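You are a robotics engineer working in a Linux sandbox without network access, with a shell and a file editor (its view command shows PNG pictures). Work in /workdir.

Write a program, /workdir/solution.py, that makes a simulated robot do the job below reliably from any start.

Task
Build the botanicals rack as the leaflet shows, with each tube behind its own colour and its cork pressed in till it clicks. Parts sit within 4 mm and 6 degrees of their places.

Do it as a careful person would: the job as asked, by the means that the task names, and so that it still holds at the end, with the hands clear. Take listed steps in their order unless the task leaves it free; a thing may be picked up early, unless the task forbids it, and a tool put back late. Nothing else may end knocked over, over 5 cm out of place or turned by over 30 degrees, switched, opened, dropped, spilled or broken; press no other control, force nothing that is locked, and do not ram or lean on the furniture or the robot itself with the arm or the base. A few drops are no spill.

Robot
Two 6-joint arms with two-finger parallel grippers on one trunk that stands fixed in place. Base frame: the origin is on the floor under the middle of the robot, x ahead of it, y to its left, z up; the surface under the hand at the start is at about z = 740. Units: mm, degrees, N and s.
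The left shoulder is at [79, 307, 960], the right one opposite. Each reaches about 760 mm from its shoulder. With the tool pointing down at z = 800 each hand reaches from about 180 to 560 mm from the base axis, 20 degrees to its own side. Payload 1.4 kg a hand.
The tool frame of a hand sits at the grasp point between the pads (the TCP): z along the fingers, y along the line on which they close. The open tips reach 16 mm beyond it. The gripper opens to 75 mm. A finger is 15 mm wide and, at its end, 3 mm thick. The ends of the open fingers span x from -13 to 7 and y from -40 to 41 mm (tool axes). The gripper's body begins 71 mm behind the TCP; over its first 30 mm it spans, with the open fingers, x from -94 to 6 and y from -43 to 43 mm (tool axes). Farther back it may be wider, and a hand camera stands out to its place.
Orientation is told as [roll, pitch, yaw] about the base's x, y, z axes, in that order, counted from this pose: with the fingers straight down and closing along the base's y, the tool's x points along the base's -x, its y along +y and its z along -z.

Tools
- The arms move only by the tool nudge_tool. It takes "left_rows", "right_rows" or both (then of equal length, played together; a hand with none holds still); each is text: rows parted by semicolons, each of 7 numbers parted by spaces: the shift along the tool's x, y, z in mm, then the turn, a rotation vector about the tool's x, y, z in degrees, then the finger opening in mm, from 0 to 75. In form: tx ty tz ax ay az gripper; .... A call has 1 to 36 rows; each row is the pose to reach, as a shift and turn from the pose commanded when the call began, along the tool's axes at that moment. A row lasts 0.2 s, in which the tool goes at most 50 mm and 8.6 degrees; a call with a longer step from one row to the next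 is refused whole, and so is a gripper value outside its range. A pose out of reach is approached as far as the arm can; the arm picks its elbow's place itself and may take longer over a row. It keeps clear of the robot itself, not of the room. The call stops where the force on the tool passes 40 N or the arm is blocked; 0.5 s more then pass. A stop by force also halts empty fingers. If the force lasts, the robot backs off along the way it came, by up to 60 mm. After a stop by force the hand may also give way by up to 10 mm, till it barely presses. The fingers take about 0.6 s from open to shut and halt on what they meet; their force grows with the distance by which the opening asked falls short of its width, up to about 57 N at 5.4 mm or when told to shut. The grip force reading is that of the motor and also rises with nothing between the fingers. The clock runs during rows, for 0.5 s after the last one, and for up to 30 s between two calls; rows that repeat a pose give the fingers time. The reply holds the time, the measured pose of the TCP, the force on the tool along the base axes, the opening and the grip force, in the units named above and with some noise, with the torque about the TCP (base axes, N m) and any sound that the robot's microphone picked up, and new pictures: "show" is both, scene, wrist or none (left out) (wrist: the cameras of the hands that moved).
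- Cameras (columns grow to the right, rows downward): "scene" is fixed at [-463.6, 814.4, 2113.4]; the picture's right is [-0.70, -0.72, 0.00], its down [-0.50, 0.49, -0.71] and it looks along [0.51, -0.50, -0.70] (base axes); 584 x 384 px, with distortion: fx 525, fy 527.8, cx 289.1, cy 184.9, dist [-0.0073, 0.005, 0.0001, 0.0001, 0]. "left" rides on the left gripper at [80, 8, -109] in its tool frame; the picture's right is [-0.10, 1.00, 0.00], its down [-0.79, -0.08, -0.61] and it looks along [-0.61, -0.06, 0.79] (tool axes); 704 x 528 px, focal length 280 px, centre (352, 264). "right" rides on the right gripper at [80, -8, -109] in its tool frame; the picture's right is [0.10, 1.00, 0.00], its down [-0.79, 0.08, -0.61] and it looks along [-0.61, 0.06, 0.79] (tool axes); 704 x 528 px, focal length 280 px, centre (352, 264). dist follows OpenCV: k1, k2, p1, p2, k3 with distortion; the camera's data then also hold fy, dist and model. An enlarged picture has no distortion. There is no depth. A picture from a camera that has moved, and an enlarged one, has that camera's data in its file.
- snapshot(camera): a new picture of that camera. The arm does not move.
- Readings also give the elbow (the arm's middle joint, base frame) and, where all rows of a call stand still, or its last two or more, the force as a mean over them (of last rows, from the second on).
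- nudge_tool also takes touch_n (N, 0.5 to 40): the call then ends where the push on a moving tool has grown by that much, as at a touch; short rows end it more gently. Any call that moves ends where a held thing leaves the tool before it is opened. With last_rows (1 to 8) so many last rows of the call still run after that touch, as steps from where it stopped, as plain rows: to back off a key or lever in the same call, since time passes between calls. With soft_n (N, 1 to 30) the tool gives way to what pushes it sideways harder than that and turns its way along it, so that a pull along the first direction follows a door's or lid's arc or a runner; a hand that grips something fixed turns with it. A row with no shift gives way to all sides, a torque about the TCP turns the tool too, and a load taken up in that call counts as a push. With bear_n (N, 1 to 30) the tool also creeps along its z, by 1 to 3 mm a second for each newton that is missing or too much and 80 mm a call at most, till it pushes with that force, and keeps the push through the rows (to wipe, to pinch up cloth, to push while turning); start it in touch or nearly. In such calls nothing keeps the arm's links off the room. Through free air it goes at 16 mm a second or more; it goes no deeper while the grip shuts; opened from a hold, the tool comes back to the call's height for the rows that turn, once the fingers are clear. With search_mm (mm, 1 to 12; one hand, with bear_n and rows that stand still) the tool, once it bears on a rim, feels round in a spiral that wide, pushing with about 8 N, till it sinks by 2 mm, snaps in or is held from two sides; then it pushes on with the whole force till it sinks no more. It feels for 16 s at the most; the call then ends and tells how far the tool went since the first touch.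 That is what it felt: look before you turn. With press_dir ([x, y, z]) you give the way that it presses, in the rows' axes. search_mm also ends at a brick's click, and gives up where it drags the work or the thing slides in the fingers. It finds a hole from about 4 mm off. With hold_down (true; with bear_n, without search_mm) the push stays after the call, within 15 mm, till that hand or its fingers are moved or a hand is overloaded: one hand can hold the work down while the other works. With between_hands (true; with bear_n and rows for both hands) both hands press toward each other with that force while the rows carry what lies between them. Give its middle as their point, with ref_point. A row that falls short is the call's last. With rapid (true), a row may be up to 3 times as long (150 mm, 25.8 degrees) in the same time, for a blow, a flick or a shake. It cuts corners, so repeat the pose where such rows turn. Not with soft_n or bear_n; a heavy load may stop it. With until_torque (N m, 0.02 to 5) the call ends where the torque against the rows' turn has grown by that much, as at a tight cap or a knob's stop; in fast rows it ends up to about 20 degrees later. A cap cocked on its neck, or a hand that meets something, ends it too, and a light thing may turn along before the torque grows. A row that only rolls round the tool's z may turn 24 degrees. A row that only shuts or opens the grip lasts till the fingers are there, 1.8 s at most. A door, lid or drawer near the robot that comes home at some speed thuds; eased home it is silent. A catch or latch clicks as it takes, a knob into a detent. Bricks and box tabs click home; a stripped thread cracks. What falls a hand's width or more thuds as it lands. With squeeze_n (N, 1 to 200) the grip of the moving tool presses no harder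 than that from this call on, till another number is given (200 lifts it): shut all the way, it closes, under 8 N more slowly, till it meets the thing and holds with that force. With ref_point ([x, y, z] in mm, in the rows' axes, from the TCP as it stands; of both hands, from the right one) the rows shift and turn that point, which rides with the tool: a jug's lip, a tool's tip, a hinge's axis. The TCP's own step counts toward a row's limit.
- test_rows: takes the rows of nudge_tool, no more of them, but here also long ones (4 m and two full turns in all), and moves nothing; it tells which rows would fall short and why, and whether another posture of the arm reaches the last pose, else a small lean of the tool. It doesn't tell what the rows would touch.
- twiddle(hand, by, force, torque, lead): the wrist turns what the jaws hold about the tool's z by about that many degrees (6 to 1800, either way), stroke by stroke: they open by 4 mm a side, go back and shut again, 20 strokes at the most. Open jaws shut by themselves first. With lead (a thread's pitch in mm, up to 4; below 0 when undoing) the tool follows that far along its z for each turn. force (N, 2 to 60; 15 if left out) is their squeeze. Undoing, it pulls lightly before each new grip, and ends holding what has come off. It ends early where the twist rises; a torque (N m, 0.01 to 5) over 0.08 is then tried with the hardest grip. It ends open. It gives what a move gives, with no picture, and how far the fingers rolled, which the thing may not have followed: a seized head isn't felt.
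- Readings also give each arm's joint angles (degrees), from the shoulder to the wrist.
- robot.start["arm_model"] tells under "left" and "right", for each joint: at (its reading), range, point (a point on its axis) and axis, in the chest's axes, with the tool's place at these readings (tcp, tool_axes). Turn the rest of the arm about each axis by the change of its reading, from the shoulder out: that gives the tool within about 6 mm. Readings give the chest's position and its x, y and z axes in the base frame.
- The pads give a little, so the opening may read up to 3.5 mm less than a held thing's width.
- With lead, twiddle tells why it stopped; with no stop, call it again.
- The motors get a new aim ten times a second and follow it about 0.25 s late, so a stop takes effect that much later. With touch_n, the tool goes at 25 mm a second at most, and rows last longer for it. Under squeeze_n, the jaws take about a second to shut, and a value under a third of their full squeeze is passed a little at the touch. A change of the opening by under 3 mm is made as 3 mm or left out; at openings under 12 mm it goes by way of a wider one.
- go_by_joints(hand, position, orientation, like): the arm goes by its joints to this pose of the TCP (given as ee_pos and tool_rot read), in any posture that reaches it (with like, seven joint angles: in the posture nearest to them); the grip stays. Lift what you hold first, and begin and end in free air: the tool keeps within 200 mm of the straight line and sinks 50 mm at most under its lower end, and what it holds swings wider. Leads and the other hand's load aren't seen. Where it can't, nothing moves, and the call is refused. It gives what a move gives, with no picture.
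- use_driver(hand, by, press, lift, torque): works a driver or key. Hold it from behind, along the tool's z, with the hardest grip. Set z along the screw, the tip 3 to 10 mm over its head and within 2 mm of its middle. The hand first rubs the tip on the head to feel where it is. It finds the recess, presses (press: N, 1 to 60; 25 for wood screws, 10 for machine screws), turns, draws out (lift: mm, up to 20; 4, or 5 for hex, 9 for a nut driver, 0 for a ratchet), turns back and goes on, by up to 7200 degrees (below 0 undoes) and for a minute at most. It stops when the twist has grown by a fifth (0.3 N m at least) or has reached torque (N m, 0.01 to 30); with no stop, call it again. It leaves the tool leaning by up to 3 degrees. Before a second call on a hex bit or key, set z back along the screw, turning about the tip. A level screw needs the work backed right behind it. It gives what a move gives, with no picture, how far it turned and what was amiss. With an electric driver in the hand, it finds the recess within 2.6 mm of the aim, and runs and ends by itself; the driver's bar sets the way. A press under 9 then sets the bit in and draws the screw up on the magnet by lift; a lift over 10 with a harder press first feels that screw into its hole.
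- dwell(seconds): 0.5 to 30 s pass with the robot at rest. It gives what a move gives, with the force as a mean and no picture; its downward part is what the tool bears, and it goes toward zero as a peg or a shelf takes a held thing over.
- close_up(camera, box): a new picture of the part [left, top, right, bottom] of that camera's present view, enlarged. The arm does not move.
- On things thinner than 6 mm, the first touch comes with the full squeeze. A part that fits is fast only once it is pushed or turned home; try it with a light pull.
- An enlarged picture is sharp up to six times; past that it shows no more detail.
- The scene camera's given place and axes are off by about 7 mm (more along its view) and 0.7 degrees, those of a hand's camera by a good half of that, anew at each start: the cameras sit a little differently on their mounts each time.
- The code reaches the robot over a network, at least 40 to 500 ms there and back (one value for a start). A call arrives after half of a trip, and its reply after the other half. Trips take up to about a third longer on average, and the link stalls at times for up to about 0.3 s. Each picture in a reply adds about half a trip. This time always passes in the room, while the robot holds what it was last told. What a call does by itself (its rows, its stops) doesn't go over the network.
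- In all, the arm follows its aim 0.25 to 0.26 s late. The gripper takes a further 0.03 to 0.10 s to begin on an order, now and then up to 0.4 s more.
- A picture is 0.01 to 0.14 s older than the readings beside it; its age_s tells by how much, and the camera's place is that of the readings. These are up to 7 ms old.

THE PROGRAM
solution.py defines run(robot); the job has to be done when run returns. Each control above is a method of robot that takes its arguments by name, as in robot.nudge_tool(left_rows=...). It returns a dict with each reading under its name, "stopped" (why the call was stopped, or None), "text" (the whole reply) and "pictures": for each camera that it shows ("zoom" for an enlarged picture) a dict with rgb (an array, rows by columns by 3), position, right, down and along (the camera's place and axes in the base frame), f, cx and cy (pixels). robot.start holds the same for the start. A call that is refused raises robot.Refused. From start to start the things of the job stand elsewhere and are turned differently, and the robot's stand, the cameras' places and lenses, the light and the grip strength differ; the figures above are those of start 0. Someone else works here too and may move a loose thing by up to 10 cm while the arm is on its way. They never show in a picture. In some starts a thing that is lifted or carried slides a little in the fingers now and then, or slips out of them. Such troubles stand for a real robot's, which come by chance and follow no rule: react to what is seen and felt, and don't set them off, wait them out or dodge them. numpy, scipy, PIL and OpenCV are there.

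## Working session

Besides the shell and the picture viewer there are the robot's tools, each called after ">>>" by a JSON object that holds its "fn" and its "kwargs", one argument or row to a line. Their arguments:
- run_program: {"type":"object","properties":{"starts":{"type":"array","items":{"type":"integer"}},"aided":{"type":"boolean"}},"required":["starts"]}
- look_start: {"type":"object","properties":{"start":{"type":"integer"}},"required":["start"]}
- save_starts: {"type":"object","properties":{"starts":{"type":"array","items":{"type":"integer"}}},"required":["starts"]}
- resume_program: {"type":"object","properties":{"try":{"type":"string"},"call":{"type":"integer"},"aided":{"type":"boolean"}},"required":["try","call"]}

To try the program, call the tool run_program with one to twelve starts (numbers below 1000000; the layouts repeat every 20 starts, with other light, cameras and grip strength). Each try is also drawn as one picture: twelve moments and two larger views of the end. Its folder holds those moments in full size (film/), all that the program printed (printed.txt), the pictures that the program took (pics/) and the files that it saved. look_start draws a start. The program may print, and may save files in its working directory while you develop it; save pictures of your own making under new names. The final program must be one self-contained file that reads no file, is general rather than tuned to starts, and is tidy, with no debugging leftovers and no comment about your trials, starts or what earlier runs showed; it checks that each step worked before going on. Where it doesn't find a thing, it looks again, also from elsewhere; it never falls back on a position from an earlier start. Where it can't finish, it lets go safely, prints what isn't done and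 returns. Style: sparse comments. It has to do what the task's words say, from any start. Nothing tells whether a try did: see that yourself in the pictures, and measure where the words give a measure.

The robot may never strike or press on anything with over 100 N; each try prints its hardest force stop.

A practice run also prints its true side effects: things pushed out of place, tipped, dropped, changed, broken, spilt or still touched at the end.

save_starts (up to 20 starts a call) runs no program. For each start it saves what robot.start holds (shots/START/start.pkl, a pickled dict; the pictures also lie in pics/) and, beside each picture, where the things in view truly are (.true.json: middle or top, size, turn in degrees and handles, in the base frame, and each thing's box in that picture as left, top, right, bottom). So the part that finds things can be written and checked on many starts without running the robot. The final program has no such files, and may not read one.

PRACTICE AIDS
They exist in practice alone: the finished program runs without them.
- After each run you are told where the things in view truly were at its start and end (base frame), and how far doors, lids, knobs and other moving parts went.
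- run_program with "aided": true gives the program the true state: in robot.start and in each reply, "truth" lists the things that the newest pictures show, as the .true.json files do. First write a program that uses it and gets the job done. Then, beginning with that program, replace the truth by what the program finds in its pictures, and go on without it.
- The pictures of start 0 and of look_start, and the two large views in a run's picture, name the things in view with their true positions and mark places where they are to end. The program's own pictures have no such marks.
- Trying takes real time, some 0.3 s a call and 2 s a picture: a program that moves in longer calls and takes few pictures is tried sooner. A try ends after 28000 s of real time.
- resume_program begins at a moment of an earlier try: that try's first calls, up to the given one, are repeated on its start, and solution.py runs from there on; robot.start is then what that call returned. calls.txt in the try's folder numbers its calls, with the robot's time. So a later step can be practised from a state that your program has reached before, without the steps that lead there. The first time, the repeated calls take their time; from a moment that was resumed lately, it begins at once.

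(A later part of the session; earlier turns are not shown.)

```bash
cd /workdir; cat dev/p5_scene.py dev/p6_plan.py
```

```text
# ------------------------------------------------------ where everything is

class Thing:
    """A part, on the table or riding with its holder (another part or an arm)."""

    def __init__(self, kind, T, name=None, holder=None):
        self.kind, self.name = kind, name or kind.name
        self.put(T, holder)
        self.place = None

    def put(self, T, holder=None):
        self.holder = holder
        self.local = T if holder is None else inv(holder.pose()) @ T

    def pose(self):
        return self.local if self.holder is None else self.holder.pose() @ self.local


def solids_of(things, *but):
    return [(T, *solid) for thing in things if thing not in but
            for T in [thing.pose()] for solid in thing.kind.solids]


def gap(solids, points, most=30.0):
    """The least distance between points and solids, below 0 where they overlap."""
    near, far = points.min(0), points.max(0)
    for T, low, high, is_round in solids:
        middle = T[:3, :3] @ np.add(low, high) / 2 + T[:3, 3]
        half = abs(T[:3, :3]) @ np.subtract(high, low) / 2 + max(most, 0)
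        if (middle + half < near).any() or (middle - half > far).any():
            continue
        X = (points - T[:3, 3]) @ T[:3, :3]
        d = np.maximum(low - X, X - high)
        if is_round:
            d = np.c_[np.hypot(X[:, 0], X[:, 1]) - high[0], d[:, 2]]
        most = min(most, (norm(np.maximum(d, 0), axis=1) + np.minimum(d.max(1), 0)).min())
    return most


def wireframe(corners, pitch):
    return np.vstack([np.linspace(a, b, int(norm(b - a) / pitch) + 2)
                      for a, b in itertools.combinations(np.array(corners, float), 2)])


def cloud_of(kind):
    """Points spread over a part."""
    pieces = []
    for low, high, is_round in kind.solids:
        if is_round:
            pieces += [arc(0, 0, z, high[0], 0, n=8)[:, :3] for z in np.linspace(low[2], high[2], 7)]
        else:
            pieces.append(wireframe(box_corners(*zip(low, high)), 12))
    return np.vstack(pieces)


def upright(T, z=None):
    return standing(T[0, 3], T[1, 3], yaw_of(T), T[2, 3] if z is None else z)


def best_views(views, kind, T, solids, count):
    def worth(view):
        edges = in_sight(view, T, kind.edges(apply(inv(T), view.cam[:3, 3])), solids)[0]
        return len(edges) / norm(view.cam[:3, 3] - T[:3, 3])
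    return sorted(views, key=worth, reverse=True)[:count]


def rate(views, kind, T, solids):
    """The best fit of a part that stands near T, and how well the views bear it out."""
    fits = [fit_standing(view, kind, T, solids) for view in best_views(views, kind, T, solids, 3)]
    worths = [fit.good * min(fit.count / 25, 1) for fit in fits]
    return fits[np.argmax(worths)], np.mean(sorted(worths)[-2:])


def find(views, kind, count, known, area=AREA):
    """Up to count standing parts of a kind, clear of the known things, the surest first."""
    solids, cloud, ranked = solids_of(known), cloud_of(kind), []
    for score, T in search(views, kind.probes, *area, 4, kind.yaws, count + 8 + len(known) // 2, kind.apart):
        if len(ranked) > count + 1 or score < 0.25 or gap(solids, apply(T, cloud)) < -9:
            continue
        fit, worth = rate(views, kind, T, solids)
        ranked.append((score + worth, upright(fit.T, TABLE)))
    found = []
    for worth, T in sorted(ranked, key=lambda pair: -pair[0]):
        say('  find', kind.name, worth, T[:2, 3], yaw_of(T))  #D
        if len(found) < count and worth > kind.sure and gap(solids + solids_of(found), apply(T, cloud)) > -4:
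            found.append(Thing(kind, T))
    return found


def colour_scores(views, T, solids):
    """How well the band of a tube standing at T fits each label's colour."""
    total, votes = np.zeros(len(LABELS)), 1e-3
    for view in views:
        eye = apply(inv(T), view.cam[:3, 3])
        a, b = facing(12.8, eye)
        points = apply(T, np.vstack([arc(0, 0, z, 12.8, 0, a + 0.5, b - 0.5, 6)[:, :3] for z in (97, 101, 105)]))
        uv = view.project(points)
        weight = sample(view.free, uv) * ~hides(solids, view.cam[:3, 3], points) * (view.f / norm(eye)) ** 2
        weight *= apply(inv(view.cam), points)[:, 2] > 20
        total += [weight @ sample(view.colour(name), uv) for name in LABELS]
        votes += weight.sum()
    return total / votes


def find_tubes(views, block, known):
    """The tubes and the pestle in the block, by colour, but for those known to be elsewhere."""
    things = [Thing(TUBE, block.pose() @ shift(*place), holder=block) for place in BLOCK_PLACES]
    scores = np.array([colour_scores(views, thing.pose(), solids_of(things, thing)) for thing in things])
    wanted = [j for j, name in enumerate(LABELS) if name not in known]
    found = []
    for i, j in zip(*linear_sum_assignment(-scores[:, wanted])):
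        name = LABELS[wanted[j]]
        found.append(Thing(PESTLE if name == "white" else TUBE, things[i].pose(), name, block))
        say('  tube', i, name, scores[i])  #D
    return found


# ------------------------------------------------------ grips and routes

class Grip:
    """How a kind of part is taken: across width, with the fingertips at height tip."""

    def __init__(self, width, tip, heading, tilts, best, slack):
        self.width, self.tip, self.heading = width, tip, heading
        self.tilts, self.best, self.slack = tilts, best, slack

    def hold(self, tilt):
        """The tool's pose in the part's axes."""
        return tool_pose((0, 0, self.tip), self.heading, tilt) @ shift(z=-16)


GRIPS = {
    SIDE: Grip(14, 54, 90, range(-10, 51, 10), 10, 22),
    RAIL: Grip(50, 2, 0, range(-20, 31, 10), 0, 20),
    TUBE: Grip(25, 100, 90, range(0, 66, 5), 15, 16),
    PESTLE: Grip(25, 108, 90, range(0, 66, 5), 15, 16),
    CORK: Grip(27, 14, 90, range(0, 46, 5), 10, 20),
}
RELEASE = 8.0


class Place:
    """Where a part belongs on its holder; entries are the heights of the openings on its way down."""

    def __init__(self, stage, name, holder, seat, entries):
        self.stage, self.name, self.holder, self.seat, self.entries = stage, name, holder, seat, entries


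RAIL_SEAT = SLOT_FLOOR + SHOULDER
TWO_HOLES = [RAIL_SEAT + 12 - HOLE_FLOOR, BASE_TOP - HOLE_FLOOR]
PLACES = ([Place(0, "side", "base", shift(x, 0, SLOT_FLOOR), [BASE_TOP - SLOT_FLOOR]) for x in (-SLOT_X, SLOT_X)]
          + [Place(1, "rail", "base", shift(z=RAIL_SEAT), [15])]
          + [Place(2, name, "base", shift(x, 0, HOLE_FLOOR), TWO_HOLES) for name, x in zip(LABELS[:5], HOLES)]
          + [Place(3, "cork", name, shift(z=114), [11]) for name in LABELS[:5]]
          + [Place(4, "white", "base", shift(HOLES[5], 0, HOLE_FLOOR), TWO_HOLES)])


@functools.cache
def hand_cloud(opening, sign):
    """Points spread over the gripper, its camera and the wrist."""
    pieces = [wireframe(part, 7 if i < 4 else 18) for i, part in enumerate(gripper_parts(opening, sign))]
    pieces.append(wireframe(box_corners((0, 104), (sign * 8 - 20, sign * 8 + 20), (-100, -135)), 20))
    pieces.append(box_corners((60, 88), (sign * 8 - 20, sign * 8 + 20), [-88]))
    pieces += [arc(-44, 0, z, 50, 0, n=14)[:, :3] for z in range(-110, -280, -25)]
    points = np.vstack(pieces)
    return points[np.unique(np.round(points / 3), axis=0, return_index=True)[1]]


def clearance(arm, T, opening, solids, most=30.0):
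    """The gap between the hand at T and the things; all but the fingertips keep off the table."""
    cloud = hand_cloud(round(opening), SIGN[arm.hand])
    points = apply(T, cloud)
    return gap(solids, points, min(most, points[cloud[:, 2] < -20, 2].min() - TABLE))


def turned(kind, T):
    """The poses in which a part at T looks the same."""
    return [T @ frame(rot_z(turn)) for turn in range(0, 360, kind.period or 10)]


def best_stance(arm, kind, T, hold, opening, solids, rise):
    """The best (worth, pose of the part) in which to hold a part at T and lift it by rise."""
    options = []
    for pose in turned(kind, T):
        tool = pose @ hold
        bearing = np.degrees(np.arctan2(*(tool[:3, 3] - arm.chain.points[0])[1::-1]))
        askew = abs(wrap(yaw_of(tool) + 180 - bearing))
        room = min(arm.room(tool), arm.room(shift(z=rise) @ tool)) if askew < 112 else -1
        if room > 3:
            options.append((min(room, 16) / 2 - askew / 40, pose))
    best = (-np.inf, None)
    for worth, pose in sorted(options, key=lambda option: -option[0]):
        if worth + 10 < best[0]:
            break
        clear = clearance(arm, pose @ hold, opening, solids, 10)
        if clear > 1.5 and worth + clear > best[0]:
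            best = (worth + clear, pose)
    return best


def best_carry(arms, kind, start, goal, rise, solids):
    """The best (worth, arm, tilt) for taking a part at start and bringing it to goal."""
    grip, best = GRIPS[kind], (-np.inf, None, None)
    for arm, tilt in itertools.product(arms, grip.tilts):
        hold, lean = grip.hold(tilt), abs(tilt - grip.best) / 8
        if 1.4 * 18 - lean < best[0]:
            continue
        take = best_stance(arm, kind, start, hold, grip.width + grip.slack, solids, 60)[0]
        if take > -np.inf:
            put = best_stance(arm, kind, goal, hold, grip.width + RELEASE, solids, rise)[0]
            worth = min(take, put) + 0.2 * (take + put) - lean
            if worth > best[0]:
                best = (worth, arm, tilt)
    return best


def free_spots(kind, ground, solids):
    """Poses in which a part can stand clear of the others, inside the outline ground."""
    cloud = cloud_of(kind)
    feet = kind.corners[kind.corners[:, 2] == 0]
    for x, y, yaw in itertools.product(range(220, 620, 30), range(-500, 400, 30), range(0, kind.period or 1, 20)):
        T = standing(x, y, yaw)
        inside = all(cv2.pointPolygonTest(ground, tuple(p[:2]), False) > 0 for p in apply(T, feet))
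        if inside and gap(solids, apply(T, cloud), 20) >= 20:
            yield T


def raised(T, z):
    return shift(z=max(0, z - T[2, 3])) @ T


def route(arm, goal, cloud, solids):
    """Corners of a clear way to goal that starts and ends upright; None if there is none."""
    start = arm.pose()

    def passable(A, B, margin):
        step = frame_step(inv(A) @ B)
        for t in np.linspace(0, 1, int(norm(step[3:]) / 20 + norm(step[:3]) / DEG / 8) + 2):
            T = between(A, B, t)
            points = apply(T, cloud)
            if arm.room(T) < 1 or points[:, 2].min() < TABLE + margin or gap(solids, points, margin) < margin:
                return False
        return True

    def column(T, margin):
        poses = []
        for lift in range(0, 280, 20):
            if arm.room(shift(z=lift) @ T) < 1:
                break
            if passable(shift(z=lift) @ T, shift(z=lift) @ T, margin):
                poses.append(shift(z=lift) @ T)
        return poses[:2] + poses[2::2][:3]

    middle = between(start, goal, 0.5)
    inward = unit(arm.chain.points[0] - middle[:3, 3]) * [1, 1, 0]
    vias = [[]] + [[raised(shift(*(inward * pull)) @ middle, z)] for pull in (0, 70, 140, -70) for z in (940, 1020)]
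    for margin in (22, 12):
        ways = [[A, *via, B] for A in column(start, margin) for B in column(goal, margin) for via in vias]
        ways.sort(key=lambda way: norm(np.diff([T[:3, 3] for T in [start, *way, goal]], axis=0), axis=1).sum()
                  + 40 * len(way))
        known = {}
        for way in ways:
            for A, B in zip(way, way[1:]):
                if (id(A), id(B)) not in known:
                    known[id(A), id(B)] = passable(A, B, margin)
                if not known[id(A), id(B)]:
                    break
            else:
                way.append(goal)
                return [B for A, B in zip([start] + way, way) if norm(A - B) > 1e-6]
    return None
```

```bash
cd /workdir; cat dev/p7_job.py
```

```text
# ------------------------------------------------------------- the job

SURVEYS = (((270, 330, 1010, 0, 0), (410, 330, 1000, 5, 8), (420, 170, 985, -25, 12),
            (400, -10, 960, -15, 25), (350, 60, 975, -55, 5), (270, 90, 990, 0, 3)),
           ((330, 480, 990, 25, 0), (440, 400, 980, -30, 12), (450, 260, 975, 30, 15),
            (380, 90, 965, 20, 15), (330, 0, 965, -40, 10), (280, 220, 985, -30, -5)))
STOCK = ((LEAFLET, 1), (RAIL, 1), (BLOCK, 1), (SIDE, 2), (CORK, 5))
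IN_HAND = spread([0.6, 1.5, 0.6], [2, 0.7, 2])
NEARLY = spread([0.5, 0.5, 2], [2.5, 2.5, 2])
ON_SIDES = spread([0.3, 0.3, 0.3], [0.8, 0.8, 0.5])
IN_HOLE = spread([1, 1, 1], [1, 1, 0.7])
ON_RIM = spread([2.5, 2.5, 2], [1.5, 1.5, 8])
HEIGHTS = step_grid([0], [0], [0], [-1.5, 0, 1.5], [-1.5, 0, 1.5], np.arange(-3, 21, 1.5))
SWINGS = shift(z=16) @ step_grid(np.arange(-1.2, 1.3, 0.2), np.arange(-2, 2.1, 0.2), [0], [0], [0], [0]) @ shift(z=-16)


@functools.cache
def slides(reach):
    """Ways in which a part that reaches so far from the fingertips may have slid, and how unlikely each is."""
    step = 2 / reach / DEG
    ranges = ([0], step * np.arange(-int(14 / step), int(14 / step) + 1), [0],
              np.arange(-9, 9.1, 1.5), [0], np.arange(-7.5, 15.1, 1.5))
    sizes = np.array(list(itertools.product(*ranges))) / [1, 2, 1, 2.5, 1, 3.5]
    return shift(z=16) @ step_grid(*ranges) @ shift(z=-16), 1.5 * np.log1p(sizes ** 2).sum(1)


def fit_held(views, kind, hold):
    """A held part's pose in the tool's axes."""
    views = [copy.copy(view) for view in views]
    for view in views:
        view.cam = view.mount
    T = inv(hold)
    prior = adjoint(T).T @ IN_HAND @ adjoint(T)
    edges, reach = (band_edges, 25) if kind is TUBE else (kind.edges, abs(kind.corners).max())
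    steps, doubt = slides(reach)
    fit = fit_pose(views, snap(views, T, edges, hold @ steps @ T, (), 1.5, doubt), edges, prior, (3, 2, 2, 2))
    if kind in (TUBE, PESTLE):
        swung = snap(views, fit.T, kind.edges, inv(fit.T) @ SWINGS @ fit.T, (), 0.7)
        fit = fit_pose(views, swung, kind.edges, prior, (2, 2))
    return fit


class Job:
    def __init__(self, robot):
        self.link = Link(robot)
        self.calibration = Calibration(robot.start)
        self.arms = [Arm(self.link, self.calibration, hand) for hand in HANDS]
        self.things = [Thing(PLATFORM, frame(None, robot.start["chest position"]))]
        self.base = self.ground = None
        self.surveys, self.tries, self.silent = 0, 0, []

    def all(self, kind):
        return [thing for thing in self.things if thing.kind is kind]

    def named(self, name):
        return next(thing for thing in self.things if thing.name == name)

    def held(self, arm):
        return next((thing for thing in self.things if thing.holder is arm), None)

    def forget(self, thing):
        self.things.remove(thing)
        for other in [other for other in self.things if other.holder is thing]:
            self.forget(other)

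    def open_places(self):
        return [place for place in PLACES if all(thing.place is not place for thing in self.things)]

    def goal_of(self, place):
        return self.named(place.holder).pose() @ place.seat

    # ---- getting about

    def check_grip(self, arm):
        thing = self.held(arm)
        if thing and not -5 < arm.width() - GRIPS[thing.kind].width < 2:
            raise Trouble(f"the {thing.name} has slipped")

    def travel(self, arm, goal):
        held = self.held(arm)
        cloud = hand_cloud(round(max(arm.width(), arm.opening)), SIGN[arm.hand])
        if held:
            cloud = np.vstack([cloud, apply(held.local, cloud_of(held.kind))])
        way = route(arm, goal, cloud, solids_of(self.things, held))
        if way is None:
            raise Trouble("no clear way for the hand")
        say('travel', arm.hand, *[T[:3, 3].round() for T in way])  #D
        for corner in way:
            for _ in range(3):
                stopped = arm.move(corner, pace=35)["stopped"]
                if stopped:
                    raise Trouble(f"the {arm.hand} arm was stopped on its way: {stopped}")
                self.check_grip(arm)
                if norm(arm.pose()[:3, 3] - corner[:3, 3]) < 6:
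                    break
            else:
                raise Trouble(f"the {arm.hand} arm falls short")

    def park(self, arm):
        T = tool_pose((250, SIGN[arm.hand] * 400, 1020), SIGN[arm.hand] * 20)
        if norm(arm.pose()[:3, 3] - T[:3, 3]) > 40:
            self.travel(arm, T)

    def use(self, arm):
        for other in self.arms:
            if other is not arm:
                self.park(other)

    # ---- looking

    def sweep(self, arm):
        self.use(arm)
        self.park(arm)
        sign, views = SIGN[arm.hand], []
        arm.opening = 75.0
        for x, y, z, yaw, tilt in SURVEYS[self.surveys % 2]:
            arm.move(tool_pose((x, sign * y, z), sign * yaw, tilt), pace=45)
            views.append(arm.look())
        return views

    def calibrate(self):
        """Learns the cameras' mounts and the arms' errors from the base; gives the views, or none if it fails."""
        self.calibration.reset()
        views, first = [], True
        for arm in self.arms:
            taken, agreed = self.sweep(arm), []
            arm.mount = fit_mount(taken, arm.nominal)
            for view in taken[::-1]:
                fit = search_base(arm.place_view(view))
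                if fit.good > 0.6 and fit.count > 100:
                    if first:
                        self.calibration.set_base(fit.T)
                    first = False
                    agreed.append(self.calibration.learn(view, fit, True))
                    say('  learn', arm.hand, agreed[-1], fit.good, fit.count)  #D
            if sum(agreed) < 2 or not all(agreed[:2]):
                return []
            views += [(arm, view) for view in taken]
        self.base = Thing(BASE, standing(*self.calibration.x[42:]))
        self.things.append(self.base)
        return [arm.place_view(view) for arm, view in views]

    def survey(self):
        """Looks over the table with the free hands and brings the picture of it up to date."""
        if self.base is None:
            views = self.calibrate()
        else:
            views = [view for arm in self.arms if not self.held(arm) for view in self.sweep(arm)]
        self.surveys += 1
        if not views:
            raise Trouble("the base was not seen well enough")
        self.locate_base(views)
        self.locate(views)
        feet = np.vstack([apply(thing.pose(), thing.kind.corners)[:, :2] for thing in self.things[1:]
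                          if thing.holder is None]).astype(np.float32)
        self.ground = cv2.convexHull(feet if self.ground is None else np.vstack([feet, self.ground[:, 0]]))

    def locate_base(self, views):
        solids = solids_of(self.things, self.base)
        near = best_views(views, BASE, self.base.pose(), solids, 4)
        fit = fit_pose(near, self.base.pose(), base_edges, spread(0.5, 6), (10, 7, 5, 3, 3), solids)
        say('  base', fit.good, fit.count, dstep(inv(self.base.pose()) @ fit.T))  #D
        if fit.good < 0.5:
            fit = max((search_base(view) for view in views), key=lambda fit: (fit.good > 0.45) * fit.good * fit.count)
            if fit.good < 0.45:
                raise Trouble("the base was not found")
        self.base.put(upright(fit.T, TABLE))

    def locate(self, views):
        """Checks the loose parts against the views and searches for those that are missing."""
        for thing in [thing for thing in self.things if thing.holder is None]:
            if thing.kind not in (PLATFORM, BASE, LEAFLET):
                fit, worth = rate(views, thing.kind, thing.pose(), solids_of(self.things, thing))
                say('  check', thing.name, worth, dstep(inv(thing.pose()) @ fit.T))  #D
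                if worth > 0.6:
                    thing.put(upright(fit.T, TABLE))
                else:
                    self.forget(thing)
        for kind, count in STOCK:
            if len(self.all(kind)) < count:
                found = find(views, kind, count - len(self.all(kind)), self.things)
                if kind is BLOCK and found:
                    found += find_tubes(views, found[0], [thing.name for thing in self.things])
                self.things += found

    def see_rack(self, views, prior=spread(0.7, 5)):
        """Fits the base, with the rail once that is on it."""
        rails = [rail for rail in self.all(RAIL) if rail.place]

        def edges_of(eye):
            return np.vstack([base_edges(eye)] + [moved(rail.local, rail_edges(apply(inv(rail.local), eye)))
                                                  for rail in rails])

        fit = fit_pose(views, self.base.pose(), edges_of, prior, (8, 5, 3, 2, 2), solids_of(self.things, self.base))
        say('  rack', fit.good, fit.count, dstep(inv(self.base.pose()) @ fit.T))  #D
        if fit.good > 0.5 and fit.count > 40:
            self.base.put(fit.T)
        elif fit.count > 100:
            keep('rack', views[0], 'base', fit.T)  #D
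            raise Trouble("the rack is not where it was")

    def see_mounted(self, views, thing, prior):
        fit = fit_pose(views, thing.pose(), thing.kind.edges, prior, (6, 4, 3, 2, 2),
                       solids_of(self.things, thing), self.goal_of(thing.place))
        say('  mounted', thing.name, fit.good, fit.count, dstep(inv(self.goal_of(thing.place)) @ fit.T))  #D
        thing.put(fit.T, thing.holder)

    def check_seated(self, views, thing):
        """Raises Trouble if a part that was let go does not sit in its place."""
        seat, solids = self.goal_of(thing.place), solids_of(self.things, thing)
        T = snap(views, seat, thing.kind.edges, HEIGHTS, solids, 1.5, abs(HEIGHTS[:, 2, 3]) / 4)
        fit = fit_pose(views, T, thing.kind.edges, ON_RIM, (5, 3, 2, 2), solids, seat)
        off = inv(seat) @ fit.T
        middle = thing.kind.height / 2 * UP
        say('SEATED', thing.name, fit.good, fit.count, dstep(off))  #D
        keep('seated', views[-1], thing.kind.name, fit.T, self.base.pose())  #D
        name = thing.name
        if fit.good < 0.4 and fit.count > 30:
            self.forget(thing)
            raise Trouble(f"the {name} is not in its place")
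        if norm(apply(off, middle) - middle) > 5 or lean_of(off) > 5:
            thing.place = None
            thing.put(fit.T, thing.holder)
            raise Trouble(f"the {name} is not down in its place")

    def see_standing(self, arm, thing):
        """Finds a part again from above; a tube also has to show its own colour."""
        view = arm.look()
        for part in [thing.holder, thing] if thing.holder in self.all(BLOCK) else [thing]:
            solids = solids_of(self.things, part)
            fit = fit_standing(view, part.kind, part.pose(), solids)
            keep('stand', view, part.kind.name, fit.T)  #D
            say('  stand', part.name, fit.good, fit.count, dstep(inv(part.pose()) @ fit.T))  #D
            if fit.good > 0.5:
                part.put(fit.T, part.holder)
            elif part is thing or fit.count > 60:
                raise Trouble(f"the {part.name} is not where it was")
        if thing.name in LABELS:
            scores = colour_scores([view], thing.pose(), solids)
            say('  colour', scores)  #D
            if scores[LABELS.index(thing.name)] < scores.max() - 0.3:
                self.forget(thing.holder or thing)
                raise Trouble(f"that is not the {thing.name} one")

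    def see_closely(self, arm, thing):
        """Refines a standing part's pose from between the fingers."""
        views = [arm.look(), arm.look_closely(apply(thing.pose(), thing.kind.corners))]
        fit = fit_pose(views, thing.pose(), thing.kind.edges, NEARLY, (4, 3, 2, 2), solids_of(self.things, thing),
                       upright(thing.pose()))
        keep('close', views[1], thing.kind.name, fit.T)  #D
        say('  close', thing.name, fit.good, fit.count, dstep(inv(thing.pose()) @ fit.T))  #D
        if fit.good < 0.4:
            raise Trouble(f"the {thing.name} is not between the fingers")
        thing.put(fit.T, thing.holder)

    def see_held(self, arm, thing, views):
        fit = fit_held(views, thing.kind, arm.hold)
        say('  held', fit.good, fit.count, dstep(fit.T @ arm.hold))  #D
        keep('held', views[-1], thing.kind.name, arm.pose() @ fit.T, self.base.pose(), arm.hold)  #D
        thing.local = fit.T

    # ---- handling

    def pick(self, arm, thing, tilt):
        grip, kind = GRIPS[thing.kind], thing.kind
        hold, opening = grip.hold(tilt), grip.width + grip.slack
        stance = best_stance(arm, kind, thing.pose(), hold, opening, solids_of(self.things, thing), 60)[1]

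        def grasp(lift=0.0):
            T = min(turned(kind, thing.pose()), key=lambda T: abs(wrap(yaw_of(T) - yaw_of(stance))))
            return standing(T[0, 3], T[1, 3], yaw_of(T if kind.period else stance), T[2, 3] + lift) @ hold

        self.use(arm)
        arm.opening = opening
        self.travel(arm, grasp(kind.height - grip.tip + 30))
        self.see_standing(arm, thing)
        arm.settle(grasp(kind.height - grip.tip + 12), 2, 1, 3)
        if arm.move(grasp(6), pace=15, touch_n=15)["stopped"]:
            raise Trouble(f"the hand met something over the {thing.name}")
        self.see_closely(arm, thing)
        if arm.settle(grasp()) > 3.5:
            raise Trouble(f"the hand does not get to the {thing.name}")
        arm.grip(0)
        miss = apply(inv(grasp()), arm.pose()[:3, 3])
        say('grasp miss', miss, arm.width())  #D
        if not -5 < arm.width() - grip.width < 2:
            arm.grip(opening)
            raise Trouble(f"the fingers missed the {thing.name}")
        arm.hold = hold @ shift(miss[0], 0, miss[2])
        thing.put(arm.pose() @ inv(arm.hold), arm)
        self.tries = 0
        arm.nudge(40 * UP)
        self.check_grip(arm)

    def let_go(self, arm, thing, holder, T, slack):
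        """Relaxes the arm, opens the hand and lifts it clear of the part, which stays at T."""
        grip = GRIPS[thing.kind]
        for _ in range(2):
            arm.push(-0.5 * UP, thing.pose()[:3, 3])
        arm.grip(grip.width + slack)
        say('OPEN', thing.name, dstep(inv(upright(thing.pose())) @ thing.pose())[:2], thing.pose()[:3, 3] - T[:3, 3])  #D
        thing.put(T, holder)
        arm.nudge((thing.kind.height - grip.tip + 35) * UP, 10)

    def touch_down(self, arm, most):
        """Lowers the hand till it bears on something."""
        for _ in range(int(most / 2.5) + 6):
            if arm.nudge(-2.5 * UP, rest=1)["stopped"] or arm.bears():
                return
        raise Trouble("nothing is under the hand")

    def put_down(self, arm, thing, stance):
        self.use(arm)
        self.travel(arm, shift(z=35) @ stance @ inv(thing.local))
        self.see_held(arm, thing, [arm.look_closely(apply(thing.pose(), thing.kind.corners))])
        arm.settle(shift(z=10) @ stance @ inv(thing.local), 2, 0.6)
        self.touch_down(arm, 25)
        self.let_go(arm, thing, None, upright(thing.pose(), TABLE), GRIPS[thing.kind].slack)
        self.see_standing(arm, thing)

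    def stance_for(self, arm, thing, T, rise):
        return best_stance(arm, thing.kind, T, arm.hold, GRIPS[thing.kind].width + RELEASE,
                           solids_of(self.things, thing), rise)

    def set_aside(self, arm, thing):
        """Stands a held part on the nearest good spot of the table."""
        spots = sorted(free_spots(thing.kind, self.ground, solids_of(self.things, thing)),
                       key=lambda T: norm(T[:2, 3] - thing.pose()[:2, 3]))
        for least, spot in itertools.product((15, 5), spots):
            worth, stance = self.stance_for(arm, thing, spot, 60)
            if worth > least:
                return self.put_down(arm, thing, stance)
        raise Trouble(f"no room to put the {thing.name} down")

    def line_up(self, arm, thing, holder, seat, depth):
        """Brings a held part to just over its opening; gives the pose that it is to reach."""
        rails = [rail for rail in self.all(RAIL) if rail.place and holder is self.base]

        def goal():
            T = holder.pose() @ seat
            for rail in rails:
                x, y, z = apply(inv(T) @ rail.pose(), [seat[0, 3], 0, 12])
                T = T @ frame(exp_rot([-y / z, x / z, 0]))
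            return T

        def over(height):
            return goal() @ shift(z=depth + height) @ inv(thing.local)

        if thing.kind is RAIL:
            across = goal()[:3, 1] * np.sign(goal()[0, 1])
            self.travel(arm, shift(*(-60 * across)) @ over(25))
            self.see_rack([arm.look()])
        self.travel(arm, over(36))
        close = []
        for height, then in ((36, 20), (20, 9), (9, None)):
            views = [arm.look()]
            if thing.kind is RAIL:
                self.see_rack(views, spread(0.2, 1))
            else:
                self.see_rack(views)
                mouth = apply(goal(), box_corners((-20, 20), (-25, 25), [depth]))
                views.append(arm.look_closely(np.vstack([mouth, apply(thing.pose(), thing.kind.corners)])))
                self.see_rack(views)
            for rail in rails:
                self.see_mounted(views, rail, ON_SIDES)
            if holder is not self.base:
                self.see_mounted(views, holder, IN_HOLE)
            close.append(views[-1])
            self.see_held(arm, thing, close)
            say('  at', height, dstep(inv(goal()) @ thing.pose()))  #D
            if then:
                arm.settle(over(then), 2, 0.6, 2)
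                self.check_grip(arm)
        return goal()

    def lower(self, arm, thing, goal, entries):
        """Lets a held part down till it bears in its seat. On a rim it feels round in a spiral."""
        felt, aim = 0, np.zeros(2)
        for _ in range(150):
            at, lead = apply(inv(goal), thing.pose()[:3, 3]), goal[:3, :3].T @ arm.lead()
            say('   creep', at, lead, arm.load(), felt or '')  #D
            if arm.bears() and at[2] < (6 if felt > 5 else 2.5):
                return
            if at[2] < -12 or felt > 40:
                break
            if felt and at[2] < rim - 3:
                say('CAUGHT', thing.name, felt, rim, at)  #D
                felt, aim, sideways, stride = 0, at[:2], np.zeros(2), 1.0
            elif felt or arm.bears():
                if not felt: keep('blocked', arm.look_closely(apply(thing.pose(), thing.kind.corners)), thing.kind.name, thing.pose(), self.base.pose(), arm.hold)  #D
                if not felt:
                    rim, middle = at[2], aim
                felt += 1
                turn = 3.9 * np.sqrt(felt)
                aim = middle + 0.28 * turn * np.array([np.cos(turn), np.sin(turn)])
                sideways = np.clip(lead[:2] + np.clip(aim - at[:2], -3, 3), -8, 8)
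                stride = 2.0 if not arm.bears() else -1.0 if arm.load() > 4.5 and lead[2] < -7 else 0.0
            else:
                most = 3.5 if at[2] < entries[0] - 2 else 6
                sideways = np.clip(lead[:2] + 0.7 * (aim - at[:2]), -most, most)
                stride = 3.0 if any(-7 < at[2] - level < 11 for level in entries + [0]) else 8.0
            if arm.nudge(goal[:3, :3] @ np.r_[sideways - lead[:2], -stride], rest=1)["stopped"]:
                break
        arm.push(np.zeros(3), thing.pose()[:3, 3])
        arm.nudge((entries[0] - at[2] + 15) * UP)
        raise Trouble(f"the {thing.name} does not go in")

    def press(self, arm, point, most):
        """Pushes straight down, harder and harder, till a click is heard."""
        start = arm.pose()[2, 3]
        for force in range(6, most + 1, 2):
            if self.link.clicked or start - arm.pose()[2, 3] > 3 + 0.35 * force:
                break
            stopped = arm.push(-force * UP, point)["stopped"]
            say('   press', force, arm.get('contact_force'), start - arm.pose()[2, 3], self.link.clicked)  #D
            if stopped:
                break

    def press_from_above(self, arm, cork):
        """Presses a cork home with the shut fingertips."""
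        tool = arm.pose()
        top = apply(cork.pose(), [0, 0, CORK.height])
        arm.grip(0)
        arm.settle(frame(tool[:3, :3], top + 10 * UP) @ shift(z=-16))
        self.touch_down(arm, 18)
        self.press(arm, top, 36)
        for _ in range(2):
            arm.push(np.zeros(3), top)
        arm.nudge(30 * UP)

    def insert(self, arm, thing, place):
        holder = self.named(place.holder)
        stance = self.stance_for(arm, thing, self.goal_of(place), place.entries[0] + 40)[1]
        self.tries += 1
        if stance is None or self.tries > 2:
            return self.set_aside(arm, thing)
        self.use(arm)
        goal = self.line_up(arm, thing, holder, inv(holder.pose()) @ stance, place.entries[0])
        self.link.clicked = False
        if thing.kind is CORK:
            self.lower(arm, thing, goal @ shift(z=2), [place.entries[0] - 2])
            self.press(arm, thing.pose()[:3, 3], 24)
        else:
            self.lower(arm, thing, goal, place.entries)
            arm.push(-4 * UP, thing.pose()[:3, 3])
        self.let_go(arm, thing, holder, self.goal_of(place), RELEASE)
        thing.place = place
        views = [arm.look(), arm.look_closely(apply(thing.pose(), thing.kind.corners))]
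        self.see_rack(views)
        self.check_seated(views, thing)
        if thing.kind is CORK and not self.link.clicked:
            self.press_from_above(arm, thing)
            if not self.link.clicked:
                self.silent.append(place.holder)

    # ---- the order of work

    def relay(self, things, goal, rise):
        """The best (worth, part, arm, tilt, spot) for passing a part on by way of the table."""
        best = (-np.inf,)
        for thing in things:
            kind, solids = thing.kind, solids_of(self.things, thing)
            spots = sorted(free_spots(kind, self.ground, solids),
                           key=lambda T: max(norm(T[:3, 3] - arm.chain.points[0]) for arm in self.arms))
            for spot in spots[:150 if kind.period else 8]:
                onward = best_carry(self.arms, kind, spot, goal, rise, solids)[0]
                if onward > best[0]:
                    worth, arm, tilt = best_carry(self.arms, kind, thing.pose(), spot, 60, solids)
                    if min(worth, onward) > best[0]:
                        best = (min(worth, onward), thing, arm, tilt, spot)
        return best

    def advance(self, places):
        """Takes one step toward filling one of these places."""
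        places = sorted(places, key=lambda place: self.goal_of(place)[1, 3])
        for arm in self.arms:
            thing = self.held(arm)
            if thing:
                fitting = [place for place in places if place.name == thing.name]
                if not fitting:
                    return self.set_aside(arm, thing)
                return self.insert(arm, thing, max(fitting, key=lambda place: self.stance_for(
                    arm, thing, self.goal_of(place), place.entries[0] + 40)[0]))
        fallback = None
        for place in places:
            goal, rise = self.goal_of(place), place.entries[0] + 40
            things = [thing for thing in self.things if thing.name == place.name and not thing.place]
            ways = [(*best_carry(self.arms, thing.kind, thing.pose(), goal, rise, solids_of(self.things, thing)), thing)
                    for thing in things]
            if not ways:
                continue
            worth, arm, tilt, thing = max(ways, key=lambda way: way[0])
            fallback = fallback or (place, things, worth, arm, tilt, thing)
            if worth > 12:
                break
        else:
            if fallback is None:
                raise Trouble(f"no {places[0].name} was found")
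            place, things, worth, arm, tilt, thing = fallback
            by_table = self.relay(things, self.goal_of(place), place.entries[0] + 40)
            if by_table[0] > worth + 4:
                _, thing, arm, tilt, spot = by_table
                say('RELAY', thing.name, arm.hand, tilt, by_table[0], worth, spot[:2, 3], yaw_of(spot))  #D
                self.pick(arm, thing, tilt)
                return self.put_down(arm, thing, self.stance_for(arm, thing, spot, 55)[1])
            if arm is None:
                raise Trouble(f"the {place.name} is out of reach")
        say('PLAN', thing.name, arm.hand, tilt, worth)  #D
        self.pick(arm, thing, tilt)
        self.insert(arm, thing, place)

    def recover(self):
        for arm in self.arms:
            thing = self.held(arm)
            if thing and arm.width() < GRIPS[thing.kind].width - 5:
                self.forget(thing)
        self.survey()

    def build(self):
        troubles, unsure = [0] * 5, True
        while places := self.open_places():
            stage = places[0].stage
            ck(self, unsure)  #D
            try:
                if unsure:
                    self.recover()
                    unsure = False
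                else:
                    self.advance([place for place in places if place.stage == stage])
            except Trouble as trouble:
                print("Trouble:", trouble)
                say('TROUBLE', trouble)  #D
                troubles[stage] += 1
                if troubles[stage] > 3:
                    return
                unsure = True

    def finish(self):
        """Puts down what the hands hold, takes them clear and tells what is left undone."""
        for arm in self.arms:
            try:
                if self.held(arm):
                    self.set_aside(arm, self.held(arm))
                self.park(arm)
            except Trouble as trouble:
                print("Trouble:", trouble)
        for place in self.open_places():
            print(f"Not done: the {place.name} is not in its place on the {place.holder}.")
        for name in self.silent:
            print(f"Not done: the cork of the {name} tube did not click.")


def run(robot):
    job = Job(robot)
    job.build()
    job.finish()
```

```bash
cd /workdir; cat dev/dbg.py; cat /tmp/t55.py; cat dev/lib.py; cat dev/v.py dev/l.sh
```

```text
# ---- dev logging
import pickle as _pk, time as _tm
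LOG=[]; _out=open('log.txt','w')
def dstep(T): x=frame_step(T); return np.r_[x[:3]/DEG,x[3:]]
def say(*a):
    _out.write(' '.join('['+' '.join('%.1f'%v for v in x.ravel())+']' if isinstance(x,np.ndarray) else f'{x:.2f}' if isinstance(x,float) else str(x) for x in a)+'\n'); _out.flush()
_keepf=open('views.pkl','wb')
def keep(tag,v,*more):
    say('  @%d %s'%(len(LOG),tag)); LOG.append(1)
    _pk.dump((tag,v.hand,cv2.imencode('.png',v.rgb.astype('u1'))[1],v.f,v.centre+.5,v.q,v.tool,v.width,v.cam,v.mount)+more,_keepf); _keepf.flush()
_seen={}; _call=Link.call; _n=[0]
def _logged(self,name,**k):
    r=_call(self,name,**k); _n[0]+=1
    for t in r.get('truth') or []:
        c=np.array(t['centre'],float); old=_seen.setdefault(t['name'],[])
        if not any(abs(c-o).max()<1.5 for o in old): old.append(c); say('   TRUE',t['name'],c,t.get('yaw'),t.get('foot_top_z'))
    if name in('snapshot','close_up'):
        say(' #%d'%_n[0],name,np.array(r[k['camera']+'_ee_pos']) if 'left_ee_pos' in r and k['camera']!='scene' else ''); return r
    h='left' if 'left_rows' in k or k.get('hand')=='left' else 'right'
    o={a:b for a,b in k.items() if 'rows' not in a or a=='last_rows'}; rows=k.get(h+'_rows','').split(';')
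    extra=[l for l in r['text'].split('\n') if l and not any(l.startswith(p) for p in('time','left','right','chest'))]
    say(' #%d'%_n[0],h[0],len(rows),'['+' '.join('%.1f'%float(v) for v in rows[-1].split())+']',o or '','->',np.array(r[h+'_ee_pos']),'F',np.array(r[h+'_contact_force']),'w',r[h+'_gripper_width'],r['stopped'] or '',' | '.join(extra)[:300])
    return r
Link.call=_logged
_K={k.name:k for k in(BASE,RAIL,BLOCK,SIDE,CORK,TUBE,PESTLE,LEAFLET,PLATFORM)}
def _state(o,job):
    def enc(v):
        if isinstance(v,Kind): return ('K',v.name)
        if isinstance(v,Place): return ('P',PLACES.index(v))
        if isinstance(v,Thing): return ('T',job.things.index(v)) if v in job.things else None
        if isinstance(v,Arm): return ('A',job.arms.index(v))
        return v
    return {k:enc(v) for k,v in o.__dict__.items() if k not in('link','calibration','chain','chains','arms','things')}
def ck(job,tag=''):
    st={k:v for k,v in _start[0].items() if k!='pictures'}; st['pictures']={c:{k:v for k,v in p.items() if k!='rgb'} for c,p in _start[0]['pictures'].items()}
    _pk.dump((st,job.link.reply|{'pictures':None},_state(job,job),_state(job.calibration,job),[_state(a,job) for a in job.arms],[_state(t,job) for t in job.things],_n[0]),open('ck%d.pkl'%_n[0],'wb')); say('CK',_n[0],tag)
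_start=[None]; _li=Link.__init__
def _init(self,robot):
    if _start[0] is None: _start[0]=robot.start
    _li(self,robot)
Link.__init__=_init
def restore(robot,path):
    st,reply,J,C,A,T,n=_pk.load(open(path,'rb')); now=robot.start; _n[0]=n
    class R: start=st
    job=Job(R); job.link.robot=robot; job.link.reply=now if 'left_ee_pos' in now else reply
    job.things=[Thing(BASE,np.eye(4)) for _ in T]
    def dec(v):
        if isinstance(v,tuple) and len(v)==2 and isinstance(v[0],str): return _K[v[1]] if v[0]=='K' else PLACES[v[1]] if v[0]=='P' else job.things[v[1]] if v[0]=='T' else job.arms[v[1]]
        return v
    for o,d in [(job,J),(job.calibration,C),*zip(job.arms,A),*zip(job.things,T)]: o.__dict__.update({k:dec(v) for k,v in d.items()})
    return job

_run=run
def run(robot):
    try: _run(robot)
    except Exception:
        import traceback; say(traceback.format_exc()); print('CRASH',traceback.format_exc()[-300:])
import sys,time; sys.path.insert(0,'/workdir/dev'); sys.path.insert(0,'/tmp')
import t33
from lib import *
SAY[0]=False
def fake(s):
    st=pickle.load(open(f'/workdir/shots/{s}/start.pkl','rb'))
    class R: start=st
    job=Job(R); W=t33.world(s); job.things=W['all']; job.base=W['base']
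    job.ground=cv2.convexHull(np.vstack([apply(t.pose(),t.kind.corners)[:,:2] for t in job.things[1:] if t.kind not in (TUBE,PESTLE)]).astype('f4'))
    return job
if __name__=='__main__':
  for s in map(int,sys.argv[1:]):
    job=fake(s); o=[]; t0=time.time()
    for a in job.arms:
        for sv in SURVEYS:
            for x,y,z,yaw,tilt in sv:
                r=a.room(tool_pose((x,SIGN[a.hand]*y,z),SIGN[a.hand]*yaw,tilt))
                if r<1 and s==0: print('survey',x,y,z,r)
        teleport(a,tool_pose((250,SIGN[a.hand]*400,1020),SIGN[a.hand]*20))
    def trav(arm,T):
        held=job.held(arm); cloud=hand_cloud(40,SIGN[arm.hand])
        if held: cloud=np.vstack([cloud,apply(held.local,cloud_of(held.kind))])
        if route(arm,T,cloud,solids_of(job.things,held)) is None: o.append('NOWAY')
        teleport(arm,T)
    job.travel=trav
    def pick(arm,th,tilt):
        job.use(arm); g=GRIPS[th.kind]; arm.hold=g.hold(tilt); S=best_stance(arm,th.kind,th.pose(),arm.hold,g.width+g.slack,solids_of(job.things,th),60)[1]
        trav(arm,shift(z=th.kind.height-g.tip+30)@S@arm.hold); teleport(arm,shift(z=40)@S@arm.hold); th.put(shift(z=40)@S,arm); o.append(f'{arm.hand[0]}{tilt}')
    def insert(arm,th,pl):
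        S=job.stance_for(arm,th,job.goal_of(pl),pl.entries[0]+40)[1]
        if th.kind is RAIL: trav(arm,shift(*(-60*S[:3,1]*np.sign(S[0,1])))@shift(z=pl.entries[0]+25)@S@arm.hold)
        trav(arm,shift(z=pl.entries[0]+36)@S@arm.hold)
        th.put(job.goal_of(pl),job.named(pl.holder)); th.place=pl; teleport(arm,shift(z=th.kind.height-GRIPS[th.kind].tip+35)@S@arm.hold)
    def put(arm,th,S):
        trav(arm,shift(z=35)@S@arm.hold); th.put(S); o.append('(%.0f,%.0f,%.0f)'%(*S[:2,3],yaw_of(S))); teleport(arm,shift(z=th.kind.height-GRIPS[th.kind].tip+35)@S@arm.hold)
    job.pick,job.insert,job.put_down=pick,insert,put
    try:
        while P:=job.open_places(): job.advance([p for p in P if p.stage==P[0].stage])
        for a in job.arms: job.park(a)
    except Trouble as e: o.append(str(e))
    print(s,*o,round(time.time()-t0))
import glob,pickle,json,os
for f in sorted(glob.glob('/workdir/dev/p[1-9]_*.py')): exec(compile(open(f).read(),f,'exec'))
SAY=[True]
def say(*a):
    if SAY[0]: print(' '.join(np.array2string(x,precision=2,suppress_small=True) if isinstance(x,np.ndarray) else f'{x:.2f}' if isinstance(x,float) else str(x) for x in a))
def keep(*a): pass
def ck(*a): pass
np.set_printoptions(precision=2,suppress=True,linewidth=170)
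def cam_of(p): return frame(orthonormal(np.array([p['right'],p['down'],p['along']]).T),p['position'])
def read_pose(r,h): return frame(Rotation.from_euler('xyz',r[h+'_tool_rot'],degrees=True).as_matrix()@DOWNWARD,r[h+'_ee_pos'])
def loadv(run):
    L=pickle.load(open(glob.glob(f'/workdir/runs/{run}/log.pkl')[0],'rb')); out=[]; last=None
    for name,k,r in L:
        if 'left_ee_pos' in r: last=r
        for c,p in (r.get('pictures') or {}).items():
            h=k['camera'] if c=='zoom' else c
            if h=='scene': continue
            v=View(p,h,np.array(last[h+'_joint angles'])[Chain.JOINTS],read_pose(last,h),last[h+'_gripper_width'])
            v.given=cam_of(p); v.tag=name; v.r=last; v.cmd=k.get('cmd',{}).get(h); out.append(v)
    return L,out
def overlay(v,T,E,im=None,col=(255,0,0),s=1,solids=(),gam=.7):
    if im is None: im=cv2.resize((255*(v.rgb/255)**gam).astype('u1'),None,fx=s,fy=s,interpolation=cv2.INTER_CUBIC)
    if callable(E): E=E(apply(inv(T),v.cam[:3,3]))
    P=apply(T,E[:,:3]); P=P[~hides(solids,v.cam[:3,3],P)]
    for u in (v.project(P)+.5)*s-.5:
        if abs(u).max()<5000: cv2.circle(im,tuple(np.int32(np.round(u*16))),14,col,-1,cv2.LINE_AA,4)
    return im
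def show(ims,n=3,name='/tmp/m.png',s=1):
    if isinstance(ims,np.ndarray): ims=[ims]; n=1
    h=max(i.shape[0] for i in ims); w=max(i.shape[1] for i in ims)
    ims=[cv2.copyMakeBorder(np.ascontiguousarray(i).astype('u1'),0,h-i.shape[0],0,w-i.shape[1],0) for i in ims]
    while len(ims)%n: ims.append(np.zeros_like(ims[0]))
    im=np.vstack([np.hstack(ims[i:i+n]) for i in range(0,len(ims),n)])
    if s!=1: im=cv2.resize(im,None,fx=s,fy=s,interpolation=cv2.INTER_AREA)
    cv2.imwrite(name,np.ascontiguousarray(im[...,::-1]))
def truth(s):
    out=[]
    for c in ('scene','left','right'):
        for x in json.load(open(f'/workdir/shots/{s%20}/pics/000_{c}.true.json'))['things']:
            if not any(o['name']==x['name'] and o['centre']==x['centre'] for o in out): out.append(x)
    return out
def tpose(t): return standing(*t['centre'][:2],t['yaw'],t['foot_top_z'][0])
def dstep(T): x=frame_step(T); return np.r_[x[:3]/DEG,x[3:]]
def unpack(rec):
    tag,h,rgb,f,c,q,tool,w,cam,mount=rec[:10]
    v=View({'rgb':rgb,'f':f,'cx':c[0],'cy':c[1]},h,q,tool,w); v.set_mount(mount); v.cam=cam; v.tag=tag; return v
def loadx(run):
    L,*rest=pickle.load(open(glob.glob(f'/workdir/runs/{run}/log.pkl')[0],'rb')); return [unpack(r) for r in L],*rest
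def loadk(run):
    f=open(glob.glob(f'/workdir/runs/{run}/views.pkl')[0],'rb'); out=[]
    while True:
        try: r=pickle.load(f)
        except Exception: return out
        out.append(r)
KINDS={k.name:k for k in(BASE,RAIL,BLOCK,SIDE,CORK,TUBE,PESTLE,LEAFLET,PLATFORM)}
def unk(r):
    v=unpack(r[:2]+(cv2.imdecode(r[2],1),)+r[3:]); v.more=r[10:]; return v
def drawk(r,plain=False):
    v=unk(r); im=(255*(v.rgb/255)**.75).astype('u1')
    if not plain and len(v.more)>1:
        overlay(v,v.more[1],KINDS[v.more[0]].edges,im)
        if len(v.more)>2: overlay(v,v.more[2],base_edges,im,(0,255,0))
    return im
def offline(path):
    src=open('/workdir/dev/dbg.py').read(); g=globals(); g.update(_pk=pickle,_n=[0],_K=KINDS)
    exec(src[src.index('def restore'):src.index('_run=run')],g)
    class R: start={}
    return restore(R,path)
def teleport(arm,T):
    arm.q=arm.calibration.angles(arm.hand,T); arm.reading=arm.command=arm.chain.forward(arm.q)[0]
import sys; sys.path.insert(0,'/workdir/dev')
from lib import *
# v.py run ncols scale idx... (idx with p suffix: plain)
K=loadk(sys.argv[1]); ims=[]
for a in sys.argv[4:]:
    i=int(a.rstrip('p')); im=drawk(K[i],a.endswith('p')); cv2.putText(im,f'{i} {K[i][0]}',(4,20),0,.7,(255,255,0),2); ims.append(im)
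show(ims,int(sys.argv[2]),s=float(sys.argv[3]))
#!/bin/bash
# l.sh run 'from-pattern' nth count : compact log
awk -v p="$2" -v n="${3:-1}" '$0~p{c++} c>=n' /workdir/runs/$1/log.txt | grep -v 'snapshot\|close_up\|^  @' | head -${4:-80} | sed 's/-0\.0/0/g; s/\b0\.0\b/0/g' | cut -c1-170
```

```bash
cd /workdir; python3 - <<'E'
import re
p='dev/p6_plan.py'; s=open(p).read()
s=s.replace("for margin in (22, 12):","for margin in (22, 12, 5):")
open(p,'w').write(s)
E
python3 /tmp/t55.py 3 4 & python3 /tmp/t55.py 14 6; wait
```

```text
3 r10 l0 r0 r15 r15 r15 r15 r20 r10 r10 r30 l30 l25 r30 12
4 NOWAY r0 l10 r0 r15 r15 r15 r20 r20 r20 l30 l25 l15 l10 r30 10
14 NOWAY r-10 l0 r10 r15 r20 r25 r35 r45 l25 l20 l15 l15 l10 r25 12
6 l30 l20 r20 r20 r25 r35 l55 r15 (340,-20,-40) l35 l30 l30 l25 l25 l30 r20 16
```

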